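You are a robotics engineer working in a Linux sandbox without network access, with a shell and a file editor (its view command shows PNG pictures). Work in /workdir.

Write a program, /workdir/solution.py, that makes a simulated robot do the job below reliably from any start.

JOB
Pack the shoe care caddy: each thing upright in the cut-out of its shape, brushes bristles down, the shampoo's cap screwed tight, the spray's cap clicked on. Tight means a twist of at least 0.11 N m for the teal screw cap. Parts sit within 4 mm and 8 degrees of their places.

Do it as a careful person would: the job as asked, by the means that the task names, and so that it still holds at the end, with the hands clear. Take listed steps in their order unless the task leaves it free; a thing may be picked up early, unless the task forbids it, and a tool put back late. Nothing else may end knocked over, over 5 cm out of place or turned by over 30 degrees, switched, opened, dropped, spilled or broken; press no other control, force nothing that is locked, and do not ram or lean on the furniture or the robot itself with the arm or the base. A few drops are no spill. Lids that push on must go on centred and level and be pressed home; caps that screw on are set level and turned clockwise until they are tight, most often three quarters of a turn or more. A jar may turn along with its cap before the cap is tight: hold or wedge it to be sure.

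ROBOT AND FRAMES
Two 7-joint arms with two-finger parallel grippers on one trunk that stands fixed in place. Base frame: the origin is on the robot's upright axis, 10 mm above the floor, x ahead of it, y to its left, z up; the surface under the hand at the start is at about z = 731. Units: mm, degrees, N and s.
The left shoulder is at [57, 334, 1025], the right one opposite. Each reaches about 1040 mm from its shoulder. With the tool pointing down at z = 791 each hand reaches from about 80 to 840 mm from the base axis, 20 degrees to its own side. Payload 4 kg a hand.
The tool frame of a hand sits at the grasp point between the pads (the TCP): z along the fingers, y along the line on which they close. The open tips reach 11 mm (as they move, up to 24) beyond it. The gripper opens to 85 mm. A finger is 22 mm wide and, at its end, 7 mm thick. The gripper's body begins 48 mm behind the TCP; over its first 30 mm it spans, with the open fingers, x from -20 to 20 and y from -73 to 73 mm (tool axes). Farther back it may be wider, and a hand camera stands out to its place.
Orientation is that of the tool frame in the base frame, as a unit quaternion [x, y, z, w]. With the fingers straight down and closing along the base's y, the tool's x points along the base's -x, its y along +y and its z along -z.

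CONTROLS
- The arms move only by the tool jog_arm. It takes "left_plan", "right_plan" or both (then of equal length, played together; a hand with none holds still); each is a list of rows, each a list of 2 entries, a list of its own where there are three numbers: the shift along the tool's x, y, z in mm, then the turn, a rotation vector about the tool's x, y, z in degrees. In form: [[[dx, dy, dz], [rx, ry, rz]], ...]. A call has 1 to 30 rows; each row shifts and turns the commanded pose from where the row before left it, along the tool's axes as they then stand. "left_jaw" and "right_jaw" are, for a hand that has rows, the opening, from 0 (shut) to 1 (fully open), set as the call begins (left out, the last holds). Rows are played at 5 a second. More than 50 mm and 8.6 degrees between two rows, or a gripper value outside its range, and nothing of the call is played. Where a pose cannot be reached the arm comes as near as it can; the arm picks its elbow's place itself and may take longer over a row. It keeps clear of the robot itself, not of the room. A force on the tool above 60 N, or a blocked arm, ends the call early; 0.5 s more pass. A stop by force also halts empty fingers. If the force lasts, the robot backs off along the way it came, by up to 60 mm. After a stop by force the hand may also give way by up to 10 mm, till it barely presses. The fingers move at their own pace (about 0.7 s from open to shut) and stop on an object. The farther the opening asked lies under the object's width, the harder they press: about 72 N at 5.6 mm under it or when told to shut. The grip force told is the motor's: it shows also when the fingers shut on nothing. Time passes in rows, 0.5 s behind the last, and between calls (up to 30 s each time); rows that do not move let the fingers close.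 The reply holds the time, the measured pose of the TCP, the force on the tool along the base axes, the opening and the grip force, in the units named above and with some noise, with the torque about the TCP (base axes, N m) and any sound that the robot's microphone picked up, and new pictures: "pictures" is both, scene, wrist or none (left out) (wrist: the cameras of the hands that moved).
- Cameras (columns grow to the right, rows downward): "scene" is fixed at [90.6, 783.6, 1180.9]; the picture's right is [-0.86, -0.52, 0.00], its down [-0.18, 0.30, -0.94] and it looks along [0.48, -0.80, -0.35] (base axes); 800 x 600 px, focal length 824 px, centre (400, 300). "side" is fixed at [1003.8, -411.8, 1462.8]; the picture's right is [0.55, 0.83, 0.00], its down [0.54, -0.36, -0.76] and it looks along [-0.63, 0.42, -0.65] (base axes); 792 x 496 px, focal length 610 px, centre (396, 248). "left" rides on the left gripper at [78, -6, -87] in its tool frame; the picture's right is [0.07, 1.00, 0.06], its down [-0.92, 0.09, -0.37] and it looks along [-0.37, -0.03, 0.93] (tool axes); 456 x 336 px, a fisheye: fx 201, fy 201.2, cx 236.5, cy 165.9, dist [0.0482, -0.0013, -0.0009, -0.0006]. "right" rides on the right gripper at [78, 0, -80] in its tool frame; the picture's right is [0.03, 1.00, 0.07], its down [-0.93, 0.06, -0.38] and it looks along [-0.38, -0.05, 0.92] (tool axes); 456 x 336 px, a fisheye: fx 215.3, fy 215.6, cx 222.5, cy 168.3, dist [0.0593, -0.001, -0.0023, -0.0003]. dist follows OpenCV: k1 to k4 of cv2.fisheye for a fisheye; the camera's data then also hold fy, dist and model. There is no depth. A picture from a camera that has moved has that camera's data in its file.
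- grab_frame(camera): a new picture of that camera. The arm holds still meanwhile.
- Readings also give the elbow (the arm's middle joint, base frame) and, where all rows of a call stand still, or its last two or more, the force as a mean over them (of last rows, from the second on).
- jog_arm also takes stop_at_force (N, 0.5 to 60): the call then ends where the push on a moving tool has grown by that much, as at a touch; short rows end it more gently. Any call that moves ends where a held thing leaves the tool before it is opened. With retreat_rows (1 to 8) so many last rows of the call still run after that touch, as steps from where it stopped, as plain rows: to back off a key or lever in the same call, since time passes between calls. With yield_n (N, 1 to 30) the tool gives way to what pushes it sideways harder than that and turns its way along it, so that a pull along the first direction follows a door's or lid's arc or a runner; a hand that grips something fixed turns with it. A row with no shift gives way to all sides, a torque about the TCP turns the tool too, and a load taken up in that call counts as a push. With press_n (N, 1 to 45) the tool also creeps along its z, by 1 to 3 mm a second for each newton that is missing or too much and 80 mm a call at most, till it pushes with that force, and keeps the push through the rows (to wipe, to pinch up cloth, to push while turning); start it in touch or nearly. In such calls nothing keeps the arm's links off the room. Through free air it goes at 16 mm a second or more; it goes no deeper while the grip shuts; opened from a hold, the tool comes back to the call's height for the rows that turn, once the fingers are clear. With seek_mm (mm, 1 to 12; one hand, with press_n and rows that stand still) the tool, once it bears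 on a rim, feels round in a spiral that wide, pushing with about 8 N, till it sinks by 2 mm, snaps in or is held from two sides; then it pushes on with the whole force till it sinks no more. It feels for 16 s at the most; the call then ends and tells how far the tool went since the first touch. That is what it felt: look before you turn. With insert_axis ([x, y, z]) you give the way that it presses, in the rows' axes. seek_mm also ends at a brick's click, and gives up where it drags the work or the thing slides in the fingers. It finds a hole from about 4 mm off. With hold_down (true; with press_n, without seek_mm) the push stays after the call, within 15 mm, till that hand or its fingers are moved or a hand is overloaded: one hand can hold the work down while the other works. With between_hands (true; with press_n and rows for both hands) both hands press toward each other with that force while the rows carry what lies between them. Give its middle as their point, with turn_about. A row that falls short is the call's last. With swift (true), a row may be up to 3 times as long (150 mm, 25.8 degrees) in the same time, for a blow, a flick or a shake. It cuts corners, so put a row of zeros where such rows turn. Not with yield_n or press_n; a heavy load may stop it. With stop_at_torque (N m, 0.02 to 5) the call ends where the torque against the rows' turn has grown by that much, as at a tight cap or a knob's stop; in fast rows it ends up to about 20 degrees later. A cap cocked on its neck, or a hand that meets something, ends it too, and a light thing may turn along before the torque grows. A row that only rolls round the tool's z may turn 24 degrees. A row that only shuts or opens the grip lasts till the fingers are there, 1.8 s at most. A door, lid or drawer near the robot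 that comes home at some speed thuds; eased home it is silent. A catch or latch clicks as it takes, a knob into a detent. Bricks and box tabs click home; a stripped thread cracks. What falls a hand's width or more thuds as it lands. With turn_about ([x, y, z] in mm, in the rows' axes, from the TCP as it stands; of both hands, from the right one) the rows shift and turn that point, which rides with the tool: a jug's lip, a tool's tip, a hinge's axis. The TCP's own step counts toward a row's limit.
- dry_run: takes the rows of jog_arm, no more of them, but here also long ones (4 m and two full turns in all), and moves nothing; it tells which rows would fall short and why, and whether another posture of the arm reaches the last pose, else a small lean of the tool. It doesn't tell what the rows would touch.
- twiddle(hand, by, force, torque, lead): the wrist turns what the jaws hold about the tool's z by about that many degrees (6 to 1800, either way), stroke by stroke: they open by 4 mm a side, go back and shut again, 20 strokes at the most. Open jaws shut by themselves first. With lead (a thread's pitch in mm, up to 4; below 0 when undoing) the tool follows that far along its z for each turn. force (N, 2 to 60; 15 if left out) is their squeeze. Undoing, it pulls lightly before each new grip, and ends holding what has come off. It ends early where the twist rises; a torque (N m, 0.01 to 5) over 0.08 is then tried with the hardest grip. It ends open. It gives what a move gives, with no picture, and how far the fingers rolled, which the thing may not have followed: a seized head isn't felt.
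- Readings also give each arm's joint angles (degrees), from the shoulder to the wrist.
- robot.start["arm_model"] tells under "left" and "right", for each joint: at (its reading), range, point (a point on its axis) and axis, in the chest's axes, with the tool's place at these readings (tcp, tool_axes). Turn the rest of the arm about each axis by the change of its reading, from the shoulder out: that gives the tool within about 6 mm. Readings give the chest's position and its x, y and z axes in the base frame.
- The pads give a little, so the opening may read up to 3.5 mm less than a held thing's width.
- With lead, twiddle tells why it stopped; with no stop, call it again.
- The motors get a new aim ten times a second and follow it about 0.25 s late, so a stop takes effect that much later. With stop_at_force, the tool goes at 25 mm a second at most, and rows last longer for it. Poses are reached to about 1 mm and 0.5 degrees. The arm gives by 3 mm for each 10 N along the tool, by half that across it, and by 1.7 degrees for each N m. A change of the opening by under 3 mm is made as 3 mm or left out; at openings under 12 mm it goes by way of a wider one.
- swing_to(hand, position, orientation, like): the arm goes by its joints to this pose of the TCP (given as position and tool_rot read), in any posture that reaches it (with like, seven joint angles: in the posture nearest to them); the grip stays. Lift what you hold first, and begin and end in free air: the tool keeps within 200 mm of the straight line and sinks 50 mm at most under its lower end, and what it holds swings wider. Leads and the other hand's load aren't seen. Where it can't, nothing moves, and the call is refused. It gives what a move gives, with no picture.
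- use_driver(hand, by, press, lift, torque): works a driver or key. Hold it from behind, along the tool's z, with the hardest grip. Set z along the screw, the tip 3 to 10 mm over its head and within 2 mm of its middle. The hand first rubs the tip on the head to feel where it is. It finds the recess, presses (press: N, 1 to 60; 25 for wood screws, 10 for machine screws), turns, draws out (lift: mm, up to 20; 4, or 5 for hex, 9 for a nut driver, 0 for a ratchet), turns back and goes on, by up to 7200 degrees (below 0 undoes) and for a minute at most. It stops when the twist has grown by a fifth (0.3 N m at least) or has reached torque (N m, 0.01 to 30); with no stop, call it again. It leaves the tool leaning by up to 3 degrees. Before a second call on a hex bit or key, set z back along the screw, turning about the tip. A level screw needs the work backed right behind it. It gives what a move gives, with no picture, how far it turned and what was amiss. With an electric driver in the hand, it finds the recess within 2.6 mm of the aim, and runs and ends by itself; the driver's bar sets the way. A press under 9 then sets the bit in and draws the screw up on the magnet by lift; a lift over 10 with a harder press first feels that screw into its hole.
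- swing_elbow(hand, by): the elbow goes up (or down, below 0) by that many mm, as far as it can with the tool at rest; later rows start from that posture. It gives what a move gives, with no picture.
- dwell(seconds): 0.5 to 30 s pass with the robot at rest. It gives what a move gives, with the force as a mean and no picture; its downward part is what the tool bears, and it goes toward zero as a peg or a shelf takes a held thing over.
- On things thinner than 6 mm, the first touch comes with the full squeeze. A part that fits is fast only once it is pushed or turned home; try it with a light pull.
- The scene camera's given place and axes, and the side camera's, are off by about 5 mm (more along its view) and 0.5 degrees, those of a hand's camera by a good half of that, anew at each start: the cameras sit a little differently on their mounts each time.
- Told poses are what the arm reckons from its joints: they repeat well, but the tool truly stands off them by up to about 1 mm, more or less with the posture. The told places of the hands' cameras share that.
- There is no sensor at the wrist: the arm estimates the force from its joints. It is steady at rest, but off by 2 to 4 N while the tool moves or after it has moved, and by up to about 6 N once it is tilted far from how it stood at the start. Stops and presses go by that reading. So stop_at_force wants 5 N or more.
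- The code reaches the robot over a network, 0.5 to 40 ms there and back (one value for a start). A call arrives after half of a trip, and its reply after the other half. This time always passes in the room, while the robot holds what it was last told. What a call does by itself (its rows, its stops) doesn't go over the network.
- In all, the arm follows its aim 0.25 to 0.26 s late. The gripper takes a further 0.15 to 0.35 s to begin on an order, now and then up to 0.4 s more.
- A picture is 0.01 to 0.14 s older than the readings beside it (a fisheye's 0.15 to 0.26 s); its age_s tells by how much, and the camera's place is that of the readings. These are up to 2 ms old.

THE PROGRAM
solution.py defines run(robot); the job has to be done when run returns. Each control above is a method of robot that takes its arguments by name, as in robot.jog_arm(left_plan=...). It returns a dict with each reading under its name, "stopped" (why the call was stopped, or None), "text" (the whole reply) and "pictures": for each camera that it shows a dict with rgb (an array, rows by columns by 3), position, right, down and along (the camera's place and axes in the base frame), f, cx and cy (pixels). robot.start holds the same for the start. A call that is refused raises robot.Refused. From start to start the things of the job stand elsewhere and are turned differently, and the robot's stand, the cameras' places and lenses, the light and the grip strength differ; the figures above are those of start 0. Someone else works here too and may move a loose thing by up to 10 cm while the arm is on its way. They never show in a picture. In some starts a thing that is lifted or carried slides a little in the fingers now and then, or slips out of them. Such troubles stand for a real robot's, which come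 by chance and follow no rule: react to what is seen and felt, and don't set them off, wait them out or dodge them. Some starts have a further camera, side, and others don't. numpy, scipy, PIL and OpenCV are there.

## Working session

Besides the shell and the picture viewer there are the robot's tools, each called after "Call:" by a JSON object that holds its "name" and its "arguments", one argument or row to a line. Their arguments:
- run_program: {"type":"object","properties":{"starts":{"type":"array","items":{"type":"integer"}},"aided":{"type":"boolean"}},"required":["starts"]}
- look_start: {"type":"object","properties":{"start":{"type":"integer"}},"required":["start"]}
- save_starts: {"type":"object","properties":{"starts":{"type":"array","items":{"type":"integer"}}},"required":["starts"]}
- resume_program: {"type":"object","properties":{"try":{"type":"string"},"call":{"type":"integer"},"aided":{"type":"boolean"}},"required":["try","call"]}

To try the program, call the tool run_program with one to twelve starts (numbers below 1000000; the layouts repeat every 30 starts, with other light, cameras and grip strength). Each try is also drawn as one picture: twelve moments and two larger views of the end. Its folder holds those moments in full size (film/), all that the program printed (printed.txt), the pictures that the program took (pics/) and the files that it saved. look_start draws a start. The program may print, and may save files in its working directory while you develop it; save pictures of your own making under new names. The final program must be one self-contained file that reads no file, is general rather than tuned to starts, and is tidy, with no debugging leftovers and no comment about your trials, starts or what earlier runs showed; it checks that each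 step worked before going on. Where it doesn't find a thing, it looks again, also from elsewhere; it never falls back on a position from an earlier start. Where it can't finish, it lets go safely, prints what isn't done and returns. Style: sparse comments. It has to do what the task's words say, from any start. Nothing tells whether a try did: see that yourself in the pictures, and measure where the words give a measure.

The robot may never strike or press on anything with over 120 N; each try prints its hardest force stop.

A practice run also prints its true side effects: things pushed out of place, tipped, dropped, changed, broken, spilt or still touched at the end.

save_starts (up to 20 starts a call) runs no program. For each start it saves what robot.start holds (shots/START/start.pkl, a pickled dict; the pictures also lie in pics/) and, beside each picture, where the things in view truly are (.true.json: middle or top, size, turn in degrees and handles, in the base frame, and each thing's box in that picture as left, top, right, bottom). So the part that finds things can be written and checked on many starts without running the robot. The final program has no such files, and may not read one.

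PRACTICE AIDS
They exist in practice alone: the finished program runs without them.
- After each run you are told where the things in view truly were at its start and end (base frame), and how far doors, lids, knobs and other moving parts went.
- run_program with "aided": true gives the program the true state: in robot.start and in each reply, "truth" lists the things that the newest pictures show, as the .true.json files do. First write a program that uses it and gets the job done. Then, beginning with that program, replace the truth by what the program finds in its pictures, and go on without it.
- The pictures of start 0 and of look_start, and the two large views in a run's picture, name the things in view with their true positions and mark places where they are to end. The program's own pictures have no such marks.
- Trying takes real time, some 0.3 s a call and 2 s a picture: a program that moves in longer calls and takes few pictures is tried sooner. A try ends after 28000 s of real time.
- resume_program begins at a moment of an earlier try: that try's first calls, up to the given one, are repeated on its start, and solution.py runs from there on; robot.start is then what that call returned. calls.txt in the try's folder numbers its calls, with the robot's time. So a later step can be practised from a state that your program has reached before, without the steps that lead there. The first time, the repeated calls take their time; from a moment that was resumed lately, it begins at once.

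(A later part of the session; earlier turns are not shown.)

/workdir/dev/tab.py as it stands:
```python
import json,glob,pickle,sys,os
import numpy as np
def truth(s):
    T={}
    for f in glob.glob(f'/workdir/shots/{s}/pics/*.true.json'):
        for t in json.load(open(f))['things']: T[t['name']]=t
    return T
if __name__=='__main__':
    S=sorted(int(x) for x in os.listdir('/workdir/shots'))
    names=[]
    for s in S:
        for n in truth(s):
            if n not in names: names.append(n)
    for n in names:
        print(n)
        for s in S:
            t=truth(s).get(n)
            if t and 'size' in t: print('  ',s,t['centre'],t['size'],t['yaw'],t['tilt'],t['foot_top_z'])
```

```bash
cd /workdir; python3 - <<'E'
import sys,os; sys.path.insert(0,'dev')
from tab import truth
import pickle
S=sorted(int(x) for x in os.listdir('shots'))
for s in S:
    T=truth(s); st=pickle.load(open(f'shots/{s}/start.pkl','rb'))
    P=st['pictures']
    print(s,'caddy',T['shoe care caddy']['centre'],T['shoe care caddy']['size'],T['shoe care caddy']['yaw'],'side' in P,[round(v) for v in P['scene']['position']],st['left_position'],st['right_position'], len([n for n in T if 'size' in T[n]]))
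    for n,t in T.items():
        if t.get('tilt',0)>0: print('      ',t)
E
```

```text
0 caddy [548.0, 15.0, 758.0] [288.0, 195.0, 29.0] -77.0 True [91, 784, 1181] [460.7, 288.2, 1091.3] [442.9, -123.8, 1085.2] 12
1 caddy [592.0, -13.0, 680.0] [258.0, 175.0, 26.0] 31.0 True [278, 1076, 1289] [550.1, 292.8, 983.1] [573.9, -204.7, 924.0] 14
       {'name': 'shoe shampoo bottle', 'centre': [739.0, 212.0, 679.0], 'size': [47.0, 27.0, 92.0], 'yaw': 55.0, 'tilt': 90, 'foot_top_z': [656.0, 703.0], 'box': [198, 192, 220, 230]}
2 caddy [578.0, -120.0, 709.0] [268.0, 182.0, 27.0] -96.0 True [71, -848, 1103] [515.9, 170.0, 999.7] [518.7, -352.9, 996.0] 14
3 caddy [669.0, -21.0, 775.0] [288.0, 196.0, 29.0] -87.0 True [558, 850, 1256] [519.7, 158.1, 1037.1] [477.8, -258.1, 1022.2] 12
4 caddy [693.0, 20.0, 713.0] [265.0, 180.0, 26.0] 101.0 True [-37, 731, 1022] [559.9, 459.2, 980.6] [457.4, -48.7, 974.8] 15
5 caddy [639.0, -22.0, 791.0] [299.0, 203.0, 30.0] -85.0 True [519, -892, 1109] [513.7, 327.7, 1070.5] [374.7, -34.1, 1056.1] 15
6 caddy [562.0, 41.0, 768.0] [288.0, 196.0, 29.0] 11.0 True [1173, -498, 1236] [516.3, 355.1, 1013.2] [517.5, -164.5, 1019.0] 16
       {'name': 'red lace packet', 'centre': [592.0, -390.0, 759.0], 'size': [35.0, 35.0, 58.0], 'yaw': -90.0, 'tilt': 90, 'foot_top_z': [741.0, 776.0], 'box': [-28, 148, -13, 165]}
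7 caddy [648.0, 25.0, 703.0] [261.0, 177.0, 26.0] 97.0 True [65, 767, 1166] [539.3, 318.7, 967.3] [529.0, -125.3, 990.1] 16
8 caddy [698.0, -73.0, 696.0] [259.0, 176.0, 26.0] -97.0 True [311, -836, 1189] [530.1, 334.8, 931.9] [508.1, -193.7, 1027.0] 15
9 caddy [648.0, -210.0, 794.0] [298.0, 202.0, 30.0] 82.0 True [281, -1034, 1311] [442.7, 124.5, 1053.2] [492.6, -228.6, 1052.9] 13
10 caddy [576.0, -78.0, 733.0] [272.0, 184.0, 27.0] -89.0 True [517, -883, 1076] [506.7, 195.9, 1001.7] [491.9, -232.0, 1021.7] 15
       {'name': 'teal screw cap', 'centre': [711.0, -32.0, 720.0], 'size': [25.0, 25.0, 17.0], 'yaw': -98.0, 'tilt': 90, 'foot_top_z': [706.0, 735.0], 'box': [114, 183, 123, 192]}
11 caddy [675.0, 21.0, 723.0] [272.0, 184.0, 27.0] -71.0 True [156, -850, 1146] [428.9, 166.1, 1061.6] [484.8, -246.7, 1049.4] 12
       {'name': 'oval soft brush', 'centre': [638.0, 378.0, 713.0], 'size': [78.0, 30.0, 35.0], 'yaw': -13.0, 'tilt': 90, 'foot_top_z': [698.0, 728.0], 'box': [284, 181, 306, 206]}
12 caddy [684.0, -152.0, 792.0] [294.0, 199.0, 29.0] -88.0 True [325, 688, 1135] [542.4, 29.7, 1093.5] [471.7, -413.2, 1108.7] 12
13 caddy [575.0, -17.0, 708.0] [264.0, 179.0, 26.0] -86.0 True [278, -852, 1060] [531.9, 333.8, 982.6] [506.8, -195.9, 994.6] 15
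14 caddy [568.0, -74.0, 770.0] [288.0, 196.0, 29.0] -76.0 True [185, 743, 1086] [424.5, 177.0, 1105.5] [499.0, -214.4, 1026.2] 13
15 caddy [639.0, -36.0, 782.0] [294.0, 200.0, 29.0] -73.0 True [734, 766, 1265] [471.3, 270.1, 1012.9] [431.8, -158.1, 1065.9] 14
16 caddy [704.0, -34.0, 718.0] [268.0, 182.0, 27.0] -103.0 True [820, -873, 1103] [461.7, 286.5, 1016.6] [499.3, -212.8, 1031.2] 13
17 caddy [685.0, 20.0, 772.0] [291.0, 198.0, 29.0] 178.0 True [969, 1027, 1180] [389.8, 669.8, 1002.9] [442.1, -125.9, 1082.1] 13
18 caddy [551.0, -3.0, 791.0] [295.0, 200.0, 29.0] 104.0 True [141, 824, 1123] [492.0, 231.1, 1047.3] [424.9, -175.3, 1073.5] 15
19 caddy [581.0, -143.0, 728.0] [272.0, 184.0, 27.0] 22.0 True [303, 699, 1188] [452.4, 83.3, 1049.5] [498.5, -450.0, 1069.7] 12
       {'name': 'rain guard spray can', 'centre': [457.0, -573.0, 722.0], 'size': [39.0, 39.0, 112.0], 'yaw': -177.0, 'tilt': 90, 'foot_top_z': [699.0, 745.0], 'box': [0, 95, 28, 118]}
       {'name': 'whitener stick', 'centre': [712.0, 151.0, 715.0], 'size': [24.0, 27.0, 76.0], 'yaw': 87.0, 'tilt': 90, 'foot_top_z': [697.0, 733.0], 'box': [235, 191, 250, 218]}
       {'name': 'leather wax tin', 'centre': [320.0, -35.0, 727.0], 'size': [52.0, 52.0, 30.0], 'yaw': 0.0, 'tilt': 26, 'foot_top_z': [702.0, 753.0], 'box': [155, 21, 188, 53]}
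20 caddy [607.0, -27.0, 810.0] [302.0, 205.0, 30.0] -100.0 True [1012, -767, 1320] [361.1, 106.2, 1143.8] [482.4, -251.5, 1060.6] 12
21 caddy [697.0, -68.0, 767.0] [290.0, 197.0, 29.0] 95.0 True [79, -946, 1162] [449.9, 94.9, 1049.7] [490.5, -235.3, 1015.4] 12
22 caddy [652.0, -199.0, 688.0] [258.0, 175.0, 26.0] -82.0 True [98, -950, 1120] [518.9, 160.6, 990.0] [553.7, -442.9, 1008.2] 14
23 caddy [676.0, -27.0, 725.0] [273.0, 185.0, 27.0] -88.0 True [1105, 620, 1162] [506.4, 198.5, 1018.9] [510.6, -186.5, 963.9] 12
       {'name': 'red lace packet', 'centre': [612.0, -444.0, 716.0], 'size': [33.0, 33.0, 55.0], 'yaw': 149.0, 'tilt': 90, 'foot_top_z': [700.0, 733.0], 'box': [-15, 168, 4, 190]}
24 caddy [546.0, -5.0, 728.0] [272.0, 185.0, 27.0] -83.0 True [125, 1119, 1281] [425.7, 337.9, 1065.5] [443.6, -118.8, 1056.2] 14
25 caddy [616.0, -112.0, 709.0] [270.0, 183.0, 27.0] 69.0 True [730, 1030, 1202] [498.9, 214.2, 1027.7] [500.1, -213.2, 1049.8] 14
26 caddy [606.0, -1.0, 783.0] [295.0, 200.0, 30.0] -80.0 True [880, -1188, 1345] [471.7, 270.3, 1062.0] [505.9, -197.7, 1045.7] 14
       {'name': 'yellow suede eraser', 'centre': [357.0, 105.0, 778.0], 'size': [48.0, 25.0, 36.0], 'yaw': 164.0, 'tilt': 18, 'foot_top_z': [752.0, 803.0], 'box': [127, 55, 154, 88]}
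27 caddy [553.0, -106.0, 789.0] [295.0, 200.0, 30.0] -82.0 True [597, 758, 1213] [539.8, 60.7, 1106.2] [461.2, -287.1, 1084.0] 12
28 caddy [528.0, -15.0, 777.0] [289.0, 196.0, 29.0] -88.0 True [655, 706, 1209] [437.0, 142.0, 1104.6] [424.2, -177.9, 1100.3] 12
29 caddy [704.0, 35.0, 711.0] [269.0, 182.0, 27.0] 89.0 True [-73, -718, 1019] [518.4, 355.6, 977.1] [455.9, -61.2, 1011.3] 15
       {'name': 'red lace packet', 'centre': [675.0, -408.0, 702.0], 'size': [33.0, 33.0, 54.0], 'yaw': 6.0, 'tilt': 90, 'foot_top_z': [686.0, 718.0], 'box': [-22, 164, -14, 169]}
30 caddy [548.0, 15.0, 758.0] [288.0, 195.0, 29.0] -77.0 True [865, -760, 1078] [525.5, 393.7, 998.3] [454.6, -70.1, 1054.7] 15
31 caddy [592.0, -13.0, 680.0] [258.0, 175.0, 26.0] 31.0 True [305, 795, 1001] [556.1, 290.5, 984.3] [569.1, -263.4, 959.4] 14
       {'name': 'shoe shampoo bottle', 'centre': [740.0, 216.0, 679.0], 'size': [47.0, 27.0, 92.0], 'yaw': -45.0, 'tilt': 90, 'foot_top_z': [656.0, 703.0], 'box': [188, 195, 208, 235]}
36 caddy [562.0, 41.0, 768.0] [288.0, 196.0, 29.0] 11.0 True [175, -862, 1245] [450.5, 304.4, 1041.6] [454.0, -68.2, 1104.9] 13
       {'name': 'red lace packet', 'centre': [594.0, -386.0, 759.0], 'size': [35.0, 35.0, 58.0], 'yaw': 86.0, 'tilt': 90, 'foot_top_z': [741.0, 776.0], 'box': [1, 191, 23, 210]}
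40 caddy [576.0, -78.0, 733.0] [272.0, 184.0, 27.0] -89.0 True [17, -781, 1124] [494.9, 225.3, 988.9] [481.0, -252.5, 1044.5] 15
       {'name': 'teal screw cap', 'centre': [704.0, -29.0, 720.0], 'size': [25.0, 25.0, 17.0], 'yaw': -93.0, 'tilt': 90, 'foot_top_z': [706.0, 735.0], 'box': [136, 215, 148, 228]}
41 caddy [675.0, 21.0, 723.0] [272.0, 184.0, 27.0] -71.0 True [211, -826, 1262] [495.2, 224.4, 1049.4] [479.2, -256.6, 1032.6] 14
       {'name': 'oval soft brush', 'centre': [637.0, 381.0, 713.0], 'size': [78.0, 30.0, 35.0], 'yaw': -11.0, 'tilt': 90, 'foot_top_z': [698.0, 728.0], 'box': [279, 166, 306, 200]}
49 caddy [581.0, -145.0, 728.0] [272.0, 184.0, 27.0] 22.0 True [668, -989, 1055] [537.2, 80.2, 970.3] [555.3, -482.1, 984.8] 14
       {'name': 'leather wax tin', 'centre': [324.0, -37.0, 725.0], 'size': [52.0, 52.0, 30.0], 'yaw': 0.0, 'tilt': 19, 'foot_top_z': [702.0, 748.0], 'box': [124, -31, 173, 12]}
       {'name': 'white spray cap', 'centre': [688.0, -280.0, 723.0], 'size': [40.0, 40.0, 29.0], 'yaw': -115.0, 'tilt': 19, 'foot_top_z': [701.0, 746.0], 'box': [51, 191, 73, 215]}
61 caddy [592.0, -13.0, 680.0] [258.0, 175.0, 26.0] 31.0 True [278, 767, 1102] [542.3, 313.1, 928.4] [513.4, -176.7, 1000.1] 15
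       {'name': 'shoe shampoo bottle', 'centre': [743.0, 185.0, 669.0], 'size': [47.0, 27.0, 92.0], 'yaw': -131.0, 'tilt': 90, 'foot_top_z': [656.0, 683.0], 'box': [171, 191, 204, 229]}
79 caddy [581.0, -145.0, 728.0] [272.0, 184.0, 27.0] 22.0 True [612, -966, 1191] [529.0, 124.6, 977.4] [460.4, -289.4, 1043.5] 15
       {'name': 'leather wax tin', 'centre': [324.0, -37.0, 725.0], 'size': [52.0, 52.0, 30.0], 'yaw': 0.0, 'tilt': 19, 'foot_top_z': [702.0, 748.0], 'box': [106, -15, 152, 27]}
       {'name': 'white spray cap', 'centre': [690.0, -281.0, 723.0], 'size': [40.0, 40.0, 29.0], 'yaw': -114.0, 'tilt': 18, 'foot_top_z': [701.0, 745.0], 'box': [62, 178, 80, 196]}
1000 caddy [576.0, -78.0, 733.0] [272.0, 184.0, 27.0] -89.0 True [1012, -637, 1106] [540.1, 249.0, 994.1] [501.5, -208.5, 1040.9] 15
       {'name': 'teal screw cap', 'centre': [712.0, -30.0, 721.0], 'size': [25.0, 25.0, 17.0], 'yaw': -91.0, 'tilt': 90, 'foot_top_z': [706.0, 736.0], 'box': [89, 179, 100, 191]}
54321 caddy [697.0, -68.0, 767.0] [290.0, 197.0, 29.0] 95.0 True [680, 768, 1158] [445.7, 115.5, 1097.8] [449.8, -304.0, 1052.6] 12
```

Call:
{"name": "look_start", "arguments": {
  "start": 19
}}

```text
time_s: 0.0
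left_position: [452.4, 83.3, 1049.5]
left_tool_rot: [0.001, 1.0, -0.001, 0.001]
left_contact_force: [0.0, 0.0, 0.0]
left_torque: [0.0, 0.0, 0.0]
left_gripper_width: 85.2
left_grasp_force: 0.0
left_joint angles: [18.5, 23.0, -20.7, 78.5, 8.1, 79.8, 141.0]
left_elbow: [216.0, 284.0, 1413.0]
right_position: [498.5, -450.0, 1069.7]
right_tool_rot: [0.0, 1.0, -0.001, 0.001]
right_contact_force: [0.0, 0.0, 0.0]
right_torque: [0.0, 0.0, 0.0]
right_gripper_width: 85.2
right_grasp_force: 0.0
right_joint angles: [16.5, 23.9, 49.9, 79.1, -18.1, 85.0, -147.6]
right_elbow: [230.0, -287.0, 1407.9]
chest position: [0.1, -0.0, 1024.8]
chest axes: [[1.0, 0.0005, 0.0], [-0.0005, 1.0, 0.0], [0.0, 0.0, 1.0]]
pictures: runs/003_start19/pics/000_scene.png, runs/003_start19/pics/000_right.png, runs/003_start19/pics/000_left.png, runs/003_start19/pics/000_side.png
```

```bash
cd /workdir; python3 - <<'E'
import cv2,numpy as np
ims=[]
for s in (19,49,26,1):
    a=cv2.imread(f'shots/{s}/pics/000_scene.png'); b=cv2.imread(f'shots/{s}/pics/000_side.png')
    print(a.shape,b.shape)
    b=cv2.copyMakeBorder(b,0,600-b.shape[0],0,0,cv2.BORDER_CONSTANT)
    ims.append(np.hstack([a,b]))
cv2.imwrite('viz/a.png',np.vstack(ims[:2]));cv2.imwrite('viz/b.png',np.vstack(ims[2:]))
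E
```

```text
(600, 800, 3) (496, 792, 3)
(600, 800, 3) (496, 792, 3)
(600, 800, 3) (496, 792, 3)
(600, 800, 3) (496, 792, 3)
```

View /workdir/viz/a.png

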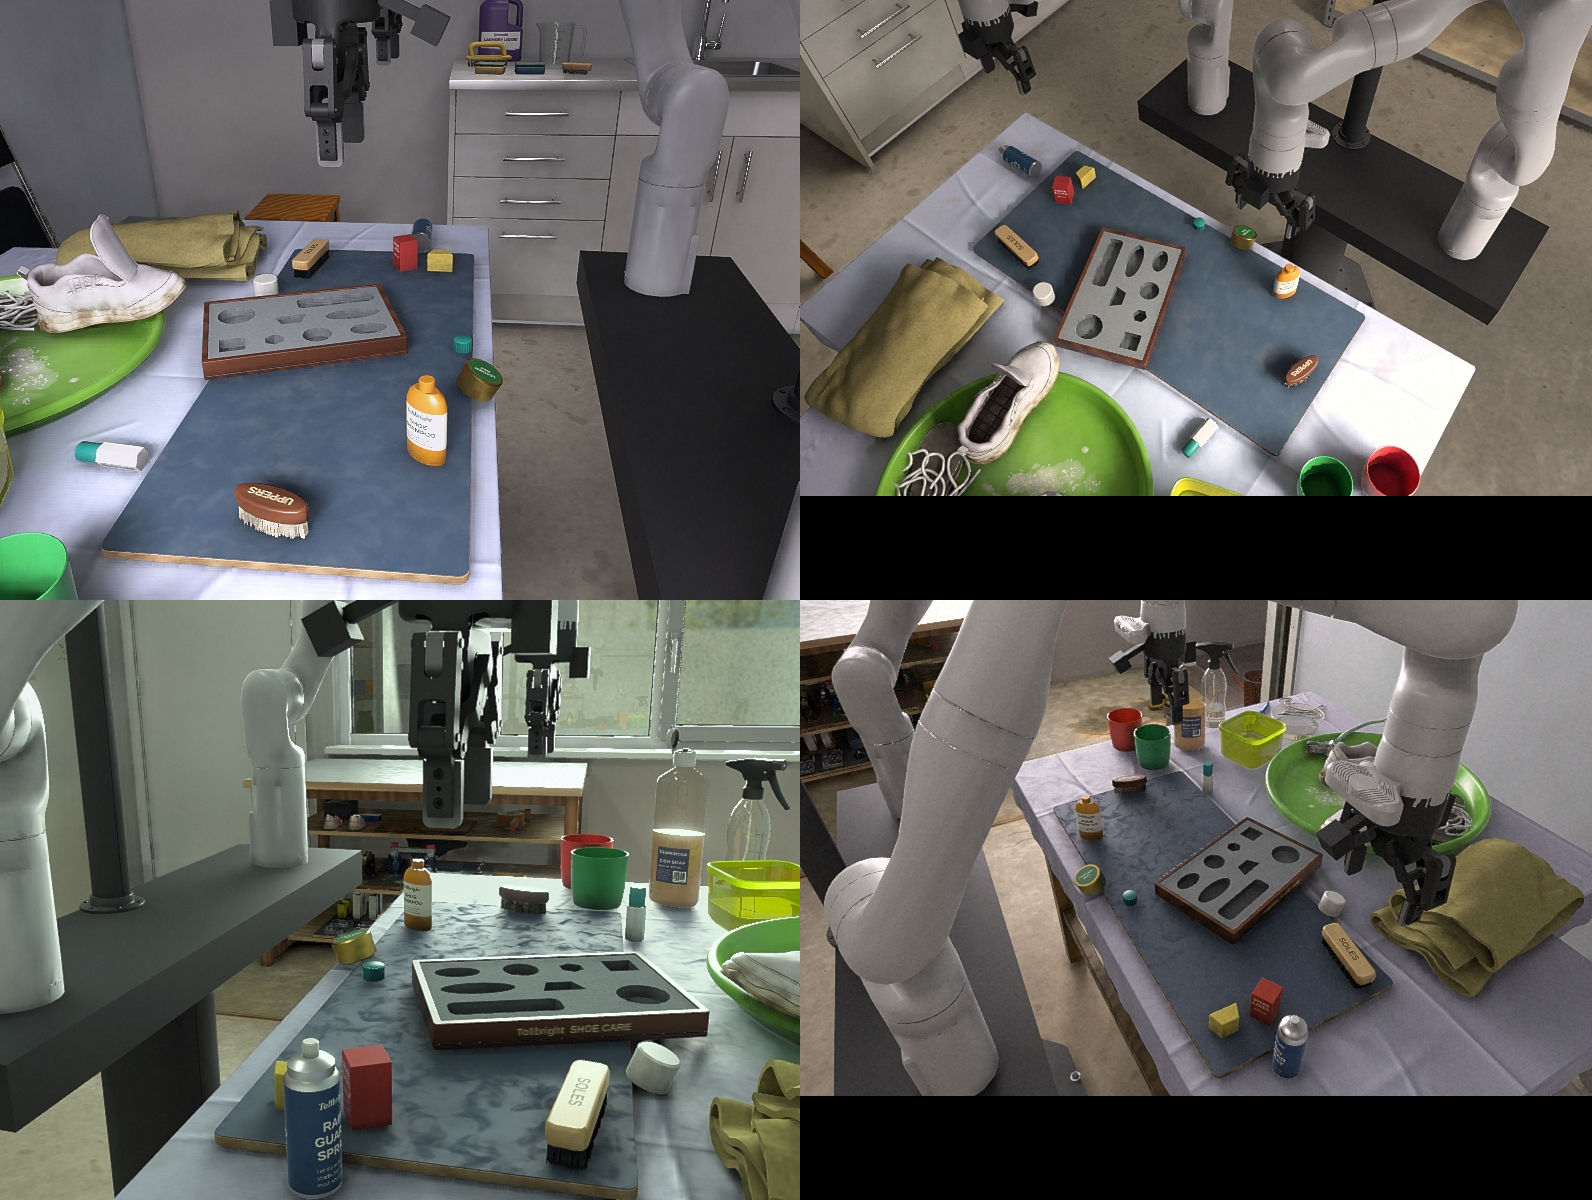

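View /workdir/viz/b.png

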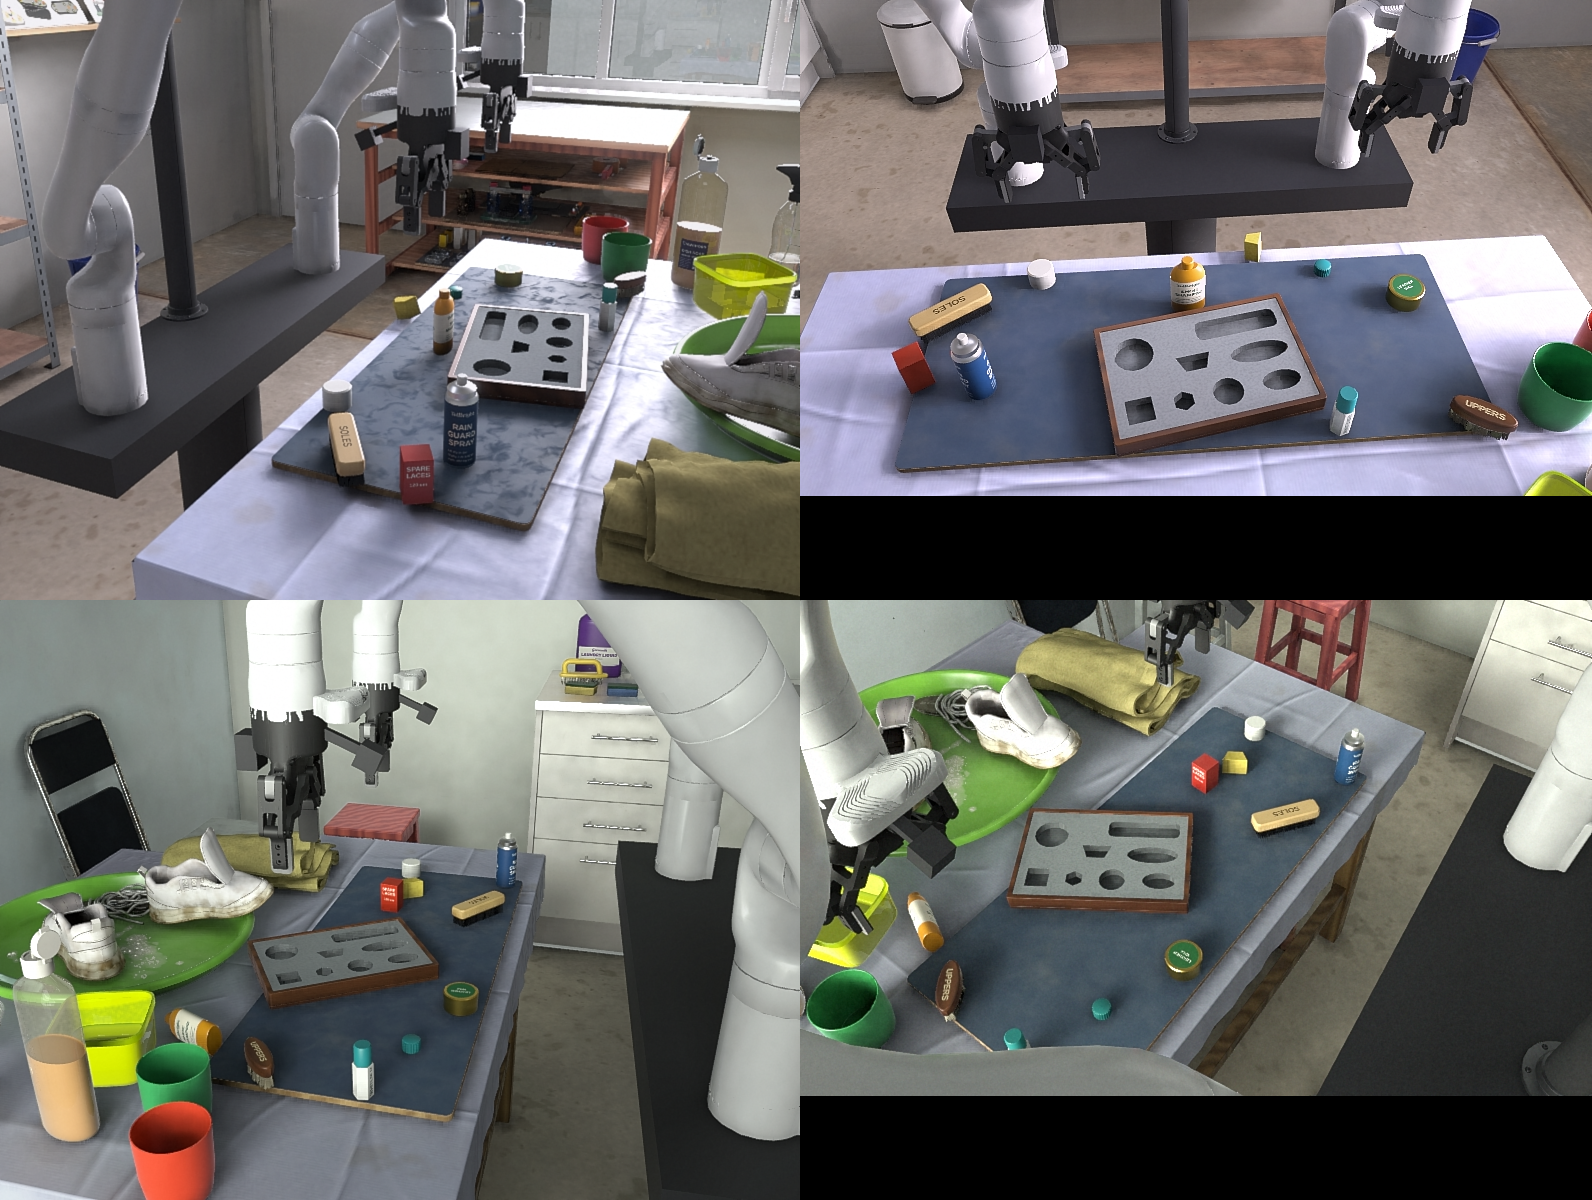

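```bash
cd /workdir
cat > dev/base0.py <<'E'
import time, pickle, json
import numpy as np
from scipy.spatial.transform import Rotation as Rot

DOWN = np.diag([-1.0, 1.0, -1.0])
def rz(a): return Rot.from_euler('z', a, degrees=True).as_matrix()
def ry(a): return Rot.from_euler('y', a, degrees=True).as_matrix()
def rx(a): return Rot.from_euler('x', a, degrees=True).as_matrix()

class Bot:
    def __init__(s, robot):
        s.r = robot; s.last = robot.start; s.T = {}
        s.note(robot.start); s.n = 0
    def note(s, rep):
        if 'left_position' in rep: s.last = rep
        for t in rep.get('truth') or []:
            s.T[t['name']] = t
        return rep
    def pose(s, h):
        return np.array(s.last[h + '_position']), Rot.from_quat(s.last[h + '_tool_rot']).as_matrix()
    def rows(s, h, p1, R1, step=45, turn=8):
        p0, R0 = s.pose(h)
        rv = Rot.from_matrix(R0.T @ R1).as_rotvec(degrees=True)
        n = max(1, int(np.ceil(max(np.linalg.norm(p1 - p0) / step, np.linalg.norm(rv) / turn))))
        out = []; R = R0
        for i in range(n):
            out.append([(R.T @ (p1 - p0) / n).tolist(), (rv / n).tolist()])
            R = R @ Rot.from_rotvec(rv / n, degrees=True).as_matrix()
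        return out
    def move(s, h, p, R, jaw=None, step=45, hold=0, **kw):
        p = np.array(p, float)
        rows = s.rows(h, p, R, step) + [[[0,0,0],[0,0,0]]]*hold
        if jaw is not None: kw[h + '_jaw'] = jaw / 85
        t = time.time()
        for i in range(0, len(rows), 30):
            rep = s.note(s.r.jog_arm(**{h + '_plan': rows[i:i + 30]}, **kw))
            if rep['stopped']: break
        q, Q = s.pose(h)
        print(h, 'move', p.round(1), 'err', (q - p).round(2), Rot.from_matrix(Q @ R.T).as_rotvec(degrees=True).round(2), 'q', rep[h + '_joint angles'], 'F', rep[h+'_contact_force'], 'w', rep[h+'_gripper_width'], rep[h+'_grasp_force'], rep['stopped'], 't', rep['time_s'], round(time.time() - t, 2), len(rows))
        return rep
    def shot(s, cam):
        t = time.time()
        rep = s.note(s.r.grab_frame(camera=cam))
        print('shot', cam, round(time.time() - t, 2))
        return rep
E
cat dev/base0.py > solution.py; cat >> solution.py <<'E'
def run(robot):
    b = Bot(robot)
    print(robot.start.keys(), type(robot.start.get('truth')))
    print([m for m in dir(robot) if not m.startswith('_')])
    c = np.array(b.T['shoe care caddy']['centre']); top = b.T['shoe care caddy']['foot_top_z'][1]
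    b.move('left', [400, 450, 1100], DOWN)
    first = True
    for yaw, hgt in ((0, 200), (0, 130), (60, 130), (120, 130), (180, 130), (240, 130)):
        R = rz(yaw) @ DOWN
        p = np.array([c[0], c[1], top + hgt])
        rep = b.move('right', p, R, hold=2)
        if first: print(rep['text'])
        rep = b.shot('right')
        if first: print(rep.keys(), rep['text'])
        b.shot('scene')
        first = False
    print(robot.dry_run(right_plan=[[[0, 0, 0], [0, 0, -200]], [[600, 0, 0], [0, 0, 0]]]))
E
```

```text
(no output)
```

Call:
{"name": "run_program", "arguments": {
  "starts": [0],
  "aided": true
}}

```text
start 0: the program ran to its end; ended at 11 s after 20 calls; force stops 0; side effects: none; picture: runs/004_start0/film.png
truly, at the start (base frame, mm): shoe care caddy middle [548.0, 15.0, 758.0], turned -77.0 degrees; shoe shampoo bottle middle [604.0, 334.0, 795.0], turned 164.0 degrees; rain guard spray can middle [606.0, -195.0, 802.0], turned -10.0 degrees; whitener stick middle [448.0, 346.0, 783.0], turned -28.0 degrees; red lace packet middle [356.0, -144.0, 772.0], turned -170.0 degrees; long sole brush middle [389.0, -318.0, 762.0], turned -51.0 degrees; oval soft brush middle [656.0, 186.0, 762.0], turned 126.0 degrees; yellow suede eraser middle [501.0, 212.0, 761.0], turned -91.0 degrees; leather wax tin middle [393.0, 176.0, 759.0], turned -158.0 degrees; teal screw cap middle [416.0, -35.0, 752.0], turned -123.0 degrees; white spray cap middle [523.0, -177.0, 759.0], turned 163.0 degrees; care kit work board middle [507.0, -3.0, 737.0], turned -91.0 degrees; dish soap flip lid middle [790.0, 465.0, 1021.0], turned to 88.0 degrees (shut 0.0, open 150.0)
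truly, at the end (base frame, mm): shoe care caddy middle [548.0, 15.0, 758.0], turned -77.0 degrees; shoe shampoo bottle middle [604.0, 334.0, 795.0], turned 164.0 degrees; rain guard spray can middle [606.0, -195.0, 802.0], turned -10.0 degrees; whitener stick middle [448.0, 346.0, 783.0], turned -28.0 degrees; red lace packet middle [356.0, -144.0, 772.0], turned -170.0 degrees; long sole brush middle [389.0, -318.0, 762.0], turned -51.0 degrees; oval soft brush middle [656.0, 186.0, 762.0], turned 126.0 degrees; yellow suede eraser middle [501.0, 212.0, 761.0], turned -91.0 degrees; leather wax tin middle [393.0, 176.0, 759.0], turned -158.0 degrees; teal screw cap middle [416.0, -35.0, 752.0], turned -123.0 degrees; white spray cap middle [523.0, -177.0, 759.0], turned 163.0 degrees; care kit work board middle [507.0, -3.0, 737.0], turned -91.0 degrees; white left trainer tongue middle [875.0, -63.0, 876.0], turned to 45.9 degrees (shut 0.0, open 150.0); white left trainer middle [906.0, -68.0, 813.0], turned -176.0 degrees; red brush pot middle [611.0, 577.0, 774.0], turned 119.0 degrees; green brush pot middle [699.0, 492.0, 774.0], turned 96.0 degrees
truly, parts that move: dish soap flip lid turns from 0 (shut) to 150 (open) degrees: 88 at the start, 88 to 88 on the way, 88 at the end; white left trainer tongue turns from 0 (shut) to 150 (open) degrees: 45.9 at the start, 45.9 to 45.9 on the way, 45.9 at the end
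sture reaches the last pose from here)', 'truth': [{'name': 'shoe care caddy', 'centre': [548.0, 15.0, 758.0], 'size': [288.0, 195.0, 29.0], 'yaw': -77.0, 'tilt': 0, 'foot_top_z': [743.0, 772.0]}, {'name': 'shoe shampoo bottle', 'centre': [604.0, 334.0, 795.0], 'size': [52.0, 30.0, 103.0], 'yaw': 164.0, 'tilt': 0, 'foot_top_z': [743.0, 846.0]}, {'name': 'rain guard spray can', 'centre': [606.0, -195.0, 802.0], 'size': [41.0, 41.0, 118.0], 'yaw': -10.0, 'tilt': 0, 'foot_top_z': [743.0, 862.0]}, {'name': 'whitener stick', 'centre': [448.0, 346.0, 783.0], 'size': [25.0, 29.0, 80.0], 'yaw': -28.0, 'tilt': 0, 'foot_top_z': [743.0, 823.0]}, {'name': 'red lace packet', 'centre': [356.0, -144.0, 772.0], 'size': [35.0, 35.0, 58.0], 'yaw': -170.0, 'tilt': 0, 'foot_top_z': [743.0, 801.0]}, {'name': 'long sole brush', 'centre': [389.0, -318.0, 762.0], 'size': [121.0, 33.0, 37.0], 'yaw': -51.0, 'tilt': 0, 'foot_top_z': [743.0, 780.0]}, {'name': 'oval soft brush', 'centre': [656.0, 186.0, 762.0], 'size': [83.0, 32.0, 37.0], 'yaw': 126.0, 'tilt': 0, 'foot_top_z': [743.0, 780.0]}, {'name': 'yellow suede eraser', 'centre': [501.0, 212.0, 761.0], 'size': [47.0, 25.0, 35.0], 'yaw': -91.0, 'tilt': 0, 'foot_top_z': [743.0, 778.0]}, {'name': 'leather wax tin', 'centre': [393.0, 176.0, 759.0], 'size': [55.0, 55.0, 31.0], 'yaw': -158.0, 'tilt': 0, 'foot_top_z': [743.0, 775.0]}, {'name': 'teal screw cap', 'centre': [416.0, -35.0, 752.0], 'size': [27.0, 27.0, 19.0], 'yaw': -123.0, 'tilt': 0, 'foot_top_z': [743.0, 762.0]}, {'name': 'white spray cap', 'centre': [523.0, -177.0, 759.0], 'size': [42.0, 42.0, 31.0], 'yaw': 163.0, 'tilt': 0, 'foot_top_z': [743.0, 774.0]}, {'name': 'care kit work board', 'centre': [507.0, -3.0, 737.0], 'size': [802.0, 360.0, 12.0], 'yaw': -91.0, 'tilt': 0, 'foot_top_z':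 [731.0, 743.0]}, {'name': 'white left trainer tongue', 'centre': [875.0, -63.0, 876.0], 'handles': [[882.0, -58.0, 907.0]], 'moves': 'turns', 'axis': [0.1, -0.98, 0.15], 'pivot': [852.0, -73.0, 829.0], 'now': 45.9, 'shut_open': [0.0, 150.0]}, {'name': 'white left trainer', 'centre': [906.0, -68.0, 813.0], 'size': [253.0, 99.0, 105.0], 'yaw': -176.0, 'tilt': 15, 'foot_top_z': [729.0, 898.0]}, {'name': 'red brush pot', 'centre': [611.0, 577.0, 774.0], 'size': [89.0, 87.0, 86.0], 'yaw': 119.0, 'tilt': 0, 'foot_top_z': [731.0, 817.0]}, {'name': 'green brush pot', 'centre': [699.0, 492.0, 774.0], 'size': [89.0, 87.0, 86.0], 'yaw': 96.0, 'tilt': 0, 'foot_top_z': [731.0, 817.0]}], 'pictures': {}}
```

```bash
cd /workdir; ls -R runs/004_start0 | head -70; cut -c1-700 runs/004_start0/printed.txt; cat runs/004_start0/calls.txt | cut -c1-200| head -8
```

```text
runs/004_start0:
calls.txt
film
film.png
pics
printed.txt
solution.py

runs/004_start0/film:
00_0s.png
01_4s.png
02_4s.png
03_5s.png
04_8s.png
05_8s.png
06_9s.png
07_9s.png
08_10s.png
09_11s.png
10_11s.png
11_11s.png

runs/004_start0/pics:
000_left.json
000_left.png
000_right.json
000_right.png
000_scene.json
000_scene.png
000_side.json
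000_side.png
003_right.json
003_right.png
004_scene.json
004_scene.png
006_right.json
006_right.png
007_scene.json
007_scene.png
009_right.json
009_right.png
010_scene.json
010_scene.png
012_right.json
012_right.png
013_scene.json
013_scene.png
015_right.json
015_right.png
016_scene.json
016_scene.png
018_right.json
018_right.png
019_scene.json
019_scene.png
dict_keys(['stopped', 'text', 'time_s', 'left_position', 'left_tool_rot', 'left_contact_force', 'left_torque', 'left_gripper_width', 'left_grasp_force', 'left_joint angles', 'left_elbow', 'right_position', 'right_tool_rot', 'right_contact_force', 'right_torque', 'right_gripper_width', 'right_grasp_force', 'right_joint angles', 'right_elbow', 'chest position', 'chest axes', 'truth', 'pictures', 'arm_model']) <class 'list'>
['Refused', 'start']
left move [ 400.  450. 1100.] err [ 0.7 -1.  -0.2] [-0.11 -0.11  0.  ] q [-75.9, 31.9, -93.9, 88.0, 31.9, 93.6, 163.6] F [-1.2, 1.1, 0.0] w 85.1 0.0 None t 2.1 1.2 4
right move [548.  15. 972.] err [-0.2  0.7 -0.2] [-0.11  0.    0.11] q [25.3, 45.3, -23.8, 55.5, 16.9, 82.1, 135.2] F [-1.0, -0.5, -0.2] w 85.1 0.0 None t 4.0 1.08 7
time_s: 4.0
left_position: [400.7, 449.1, 1099.8]
left_tool_rot: [0.0, 1.0, -0.001, 0.001]
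left_contact_force: [-1.4, -0.6, 1.6]
left_mean force: [-1.52, -0.57, 1.63]
left_torque: [0.05, -0.17, 0.08]
left_gripper_width: 85.1
left_grasp_force: 0.1
left_joint angles: [-75.9, 31.9, -94.0, 88.0, 31.9, 93.6, 163.6]
left_elbow: [101.1, 543.2, 1385.0]
right_position: [547.8, 15.7, 971.8]
right_tool_rot: [-0.001, 1.0, -0.001, 0.0]
right_contact_force: [-1.0, -0.5, -0.2]
right_mean force: [-1.4, -0.36, 0.6]
right_torque: [0.1, -0.14, 0.06]
right_gripper_width: 85.1
right_grasp_force: 0.0
right_joint angles: [25.3, 45.3, -23.8, 55.5, 16.9, 82.1, 135.2]
right_elbow: [331.0, -207.9, 1323.1]
right joints allow a turn about the tool's z of: [340.0, -50.0]
chest position: [-0.1, -0.1, 1024.9]
chest axes: [[1.0, 0.0, 0.0], [0.0, 1.0, 0.0], [0.0, 0.0, 1.0]]
shot right 0.54
dict_keys(['stopped', 'text', 'taken', 'truth', 'pictures']) taken
shot scene 0.45
right move [548.  15. 902.] err [-0.4 -0.6 -0.5] [-0.11 -0.11  0.  ] q [24.4, 48.0, -23.4, 63.6, 18.2, 71.7, 133.6] F [-2.2, -0.8, 1.2] w 85.1 0.1 None t 5.4 0.79 4
shot right 0.45
shot scene 0.45
right move [548.  15. 902.] err [0.2 0.2 0.7] [ 0.   0.  -0.1] q [11.0, 60.4, -65.0, 62.3, 52.4, 84.5, 175.2] F [-2.0, 0.3, 0.7] w 85.1 0.1 None t 8.1 1.52 10
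shot right 0.45
shot scene 0.46
right move [548.  15. 902.] err [0.6 0.  0.9] [  0.12   0.21 -50.94] q [9.6, 78.0, -102.2, 62.2, 84.5, 106.0, 175.2] F [-1.5, 0.6, 0.4] w 85.1 0.1 None t 9.5 0.77 10
shot right 0.42
shot scene 0.45
right move [548.  15. 902.] err [0.4 0.  0.5] [   0.      0.27 -110.36] q [10.6, 81.2, -108.7, 62.3, 90.5, 110.5, 175.3] F [-0.3, 0.4, 0.4] w 85.1 0.1 None t 10.2 0.49 16
shot right 0.39
shot scene 0.46
right move [548.  15. 902.] err [0.5 0.  0.8] [-1.7000e-01  3.0000e-01 -1.7036e+02] q [10.6, 81.1, -108.7, 62.3, 90.4, 110.4, 175.3] F [-0.2, 0.3, 0.5] w 85.1 0.0 None t 11.0 0.5 24
shot right 0.4
shot scene 0.46
{'stopped': None, 'text': 'right hand would fall short: row 1, 2 (row 1: joint 7 at its end (1 is at the shoulder); short by 0.0 mm and 200.0 degrees; no clear posture reaches the last pose from here)', 'right hand would fall short': 'row 1, 2 (row 1: joint 7 at its end (1 is at the shoulder); short by 0.0 mm and 200.0 degrees; no clear posture reaches the last pose from here)', 'truth': [{'name': 'shoe care caddy', 'centre': [548.0, 15.0, 758.0], 'size': [288.0, 195.0, 29.0], 'yaw': -77.0, 'tilt': 0, 'foot_top_z': [743.0, 772.0]}, {'name': 'shoe shampoo bottle', 'centre': [604.0, 334.0, 795.0], 'size': [52.0, 30.0, 103.0], 'yaw': 164.0, 'tilt': 0, 'foot_top_z': [743.0, 846.0]}, {'name': 'ra
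1 2.1 s jog_arm
2 4.0 s jog_arm
3 4.0 s grab_frame
4 4.0 s grab_frame
5 5.4 s jog_arm
6 5.4 s grab_frame
7 5.4 s grab_frame
8 8.1 s jog_arm
```

```bash
cd /workdir; python3 - <<'E'
import cv2,numpy as np
d='runs/004_start0/pics/'
a=[cv2.resize(cv2.imread(d+f),None,fx=2,fy=2,interpolation=cv2.INTER_CUBIC) for f in ('003_right.png','006_right.png')]
b=[cv2.resize(cv2.imread(d+f)[0:336,170:626],None,fx=2,fy=2,interpolation=cv2.INTER_CUBIC) for f in ('007_scene.png','010_scene.png')]
cv2.imwrite('viz/a.png',np.vstack([np.hstack(a),np.hstack(b)]))
E
```

```text
(no output)
```

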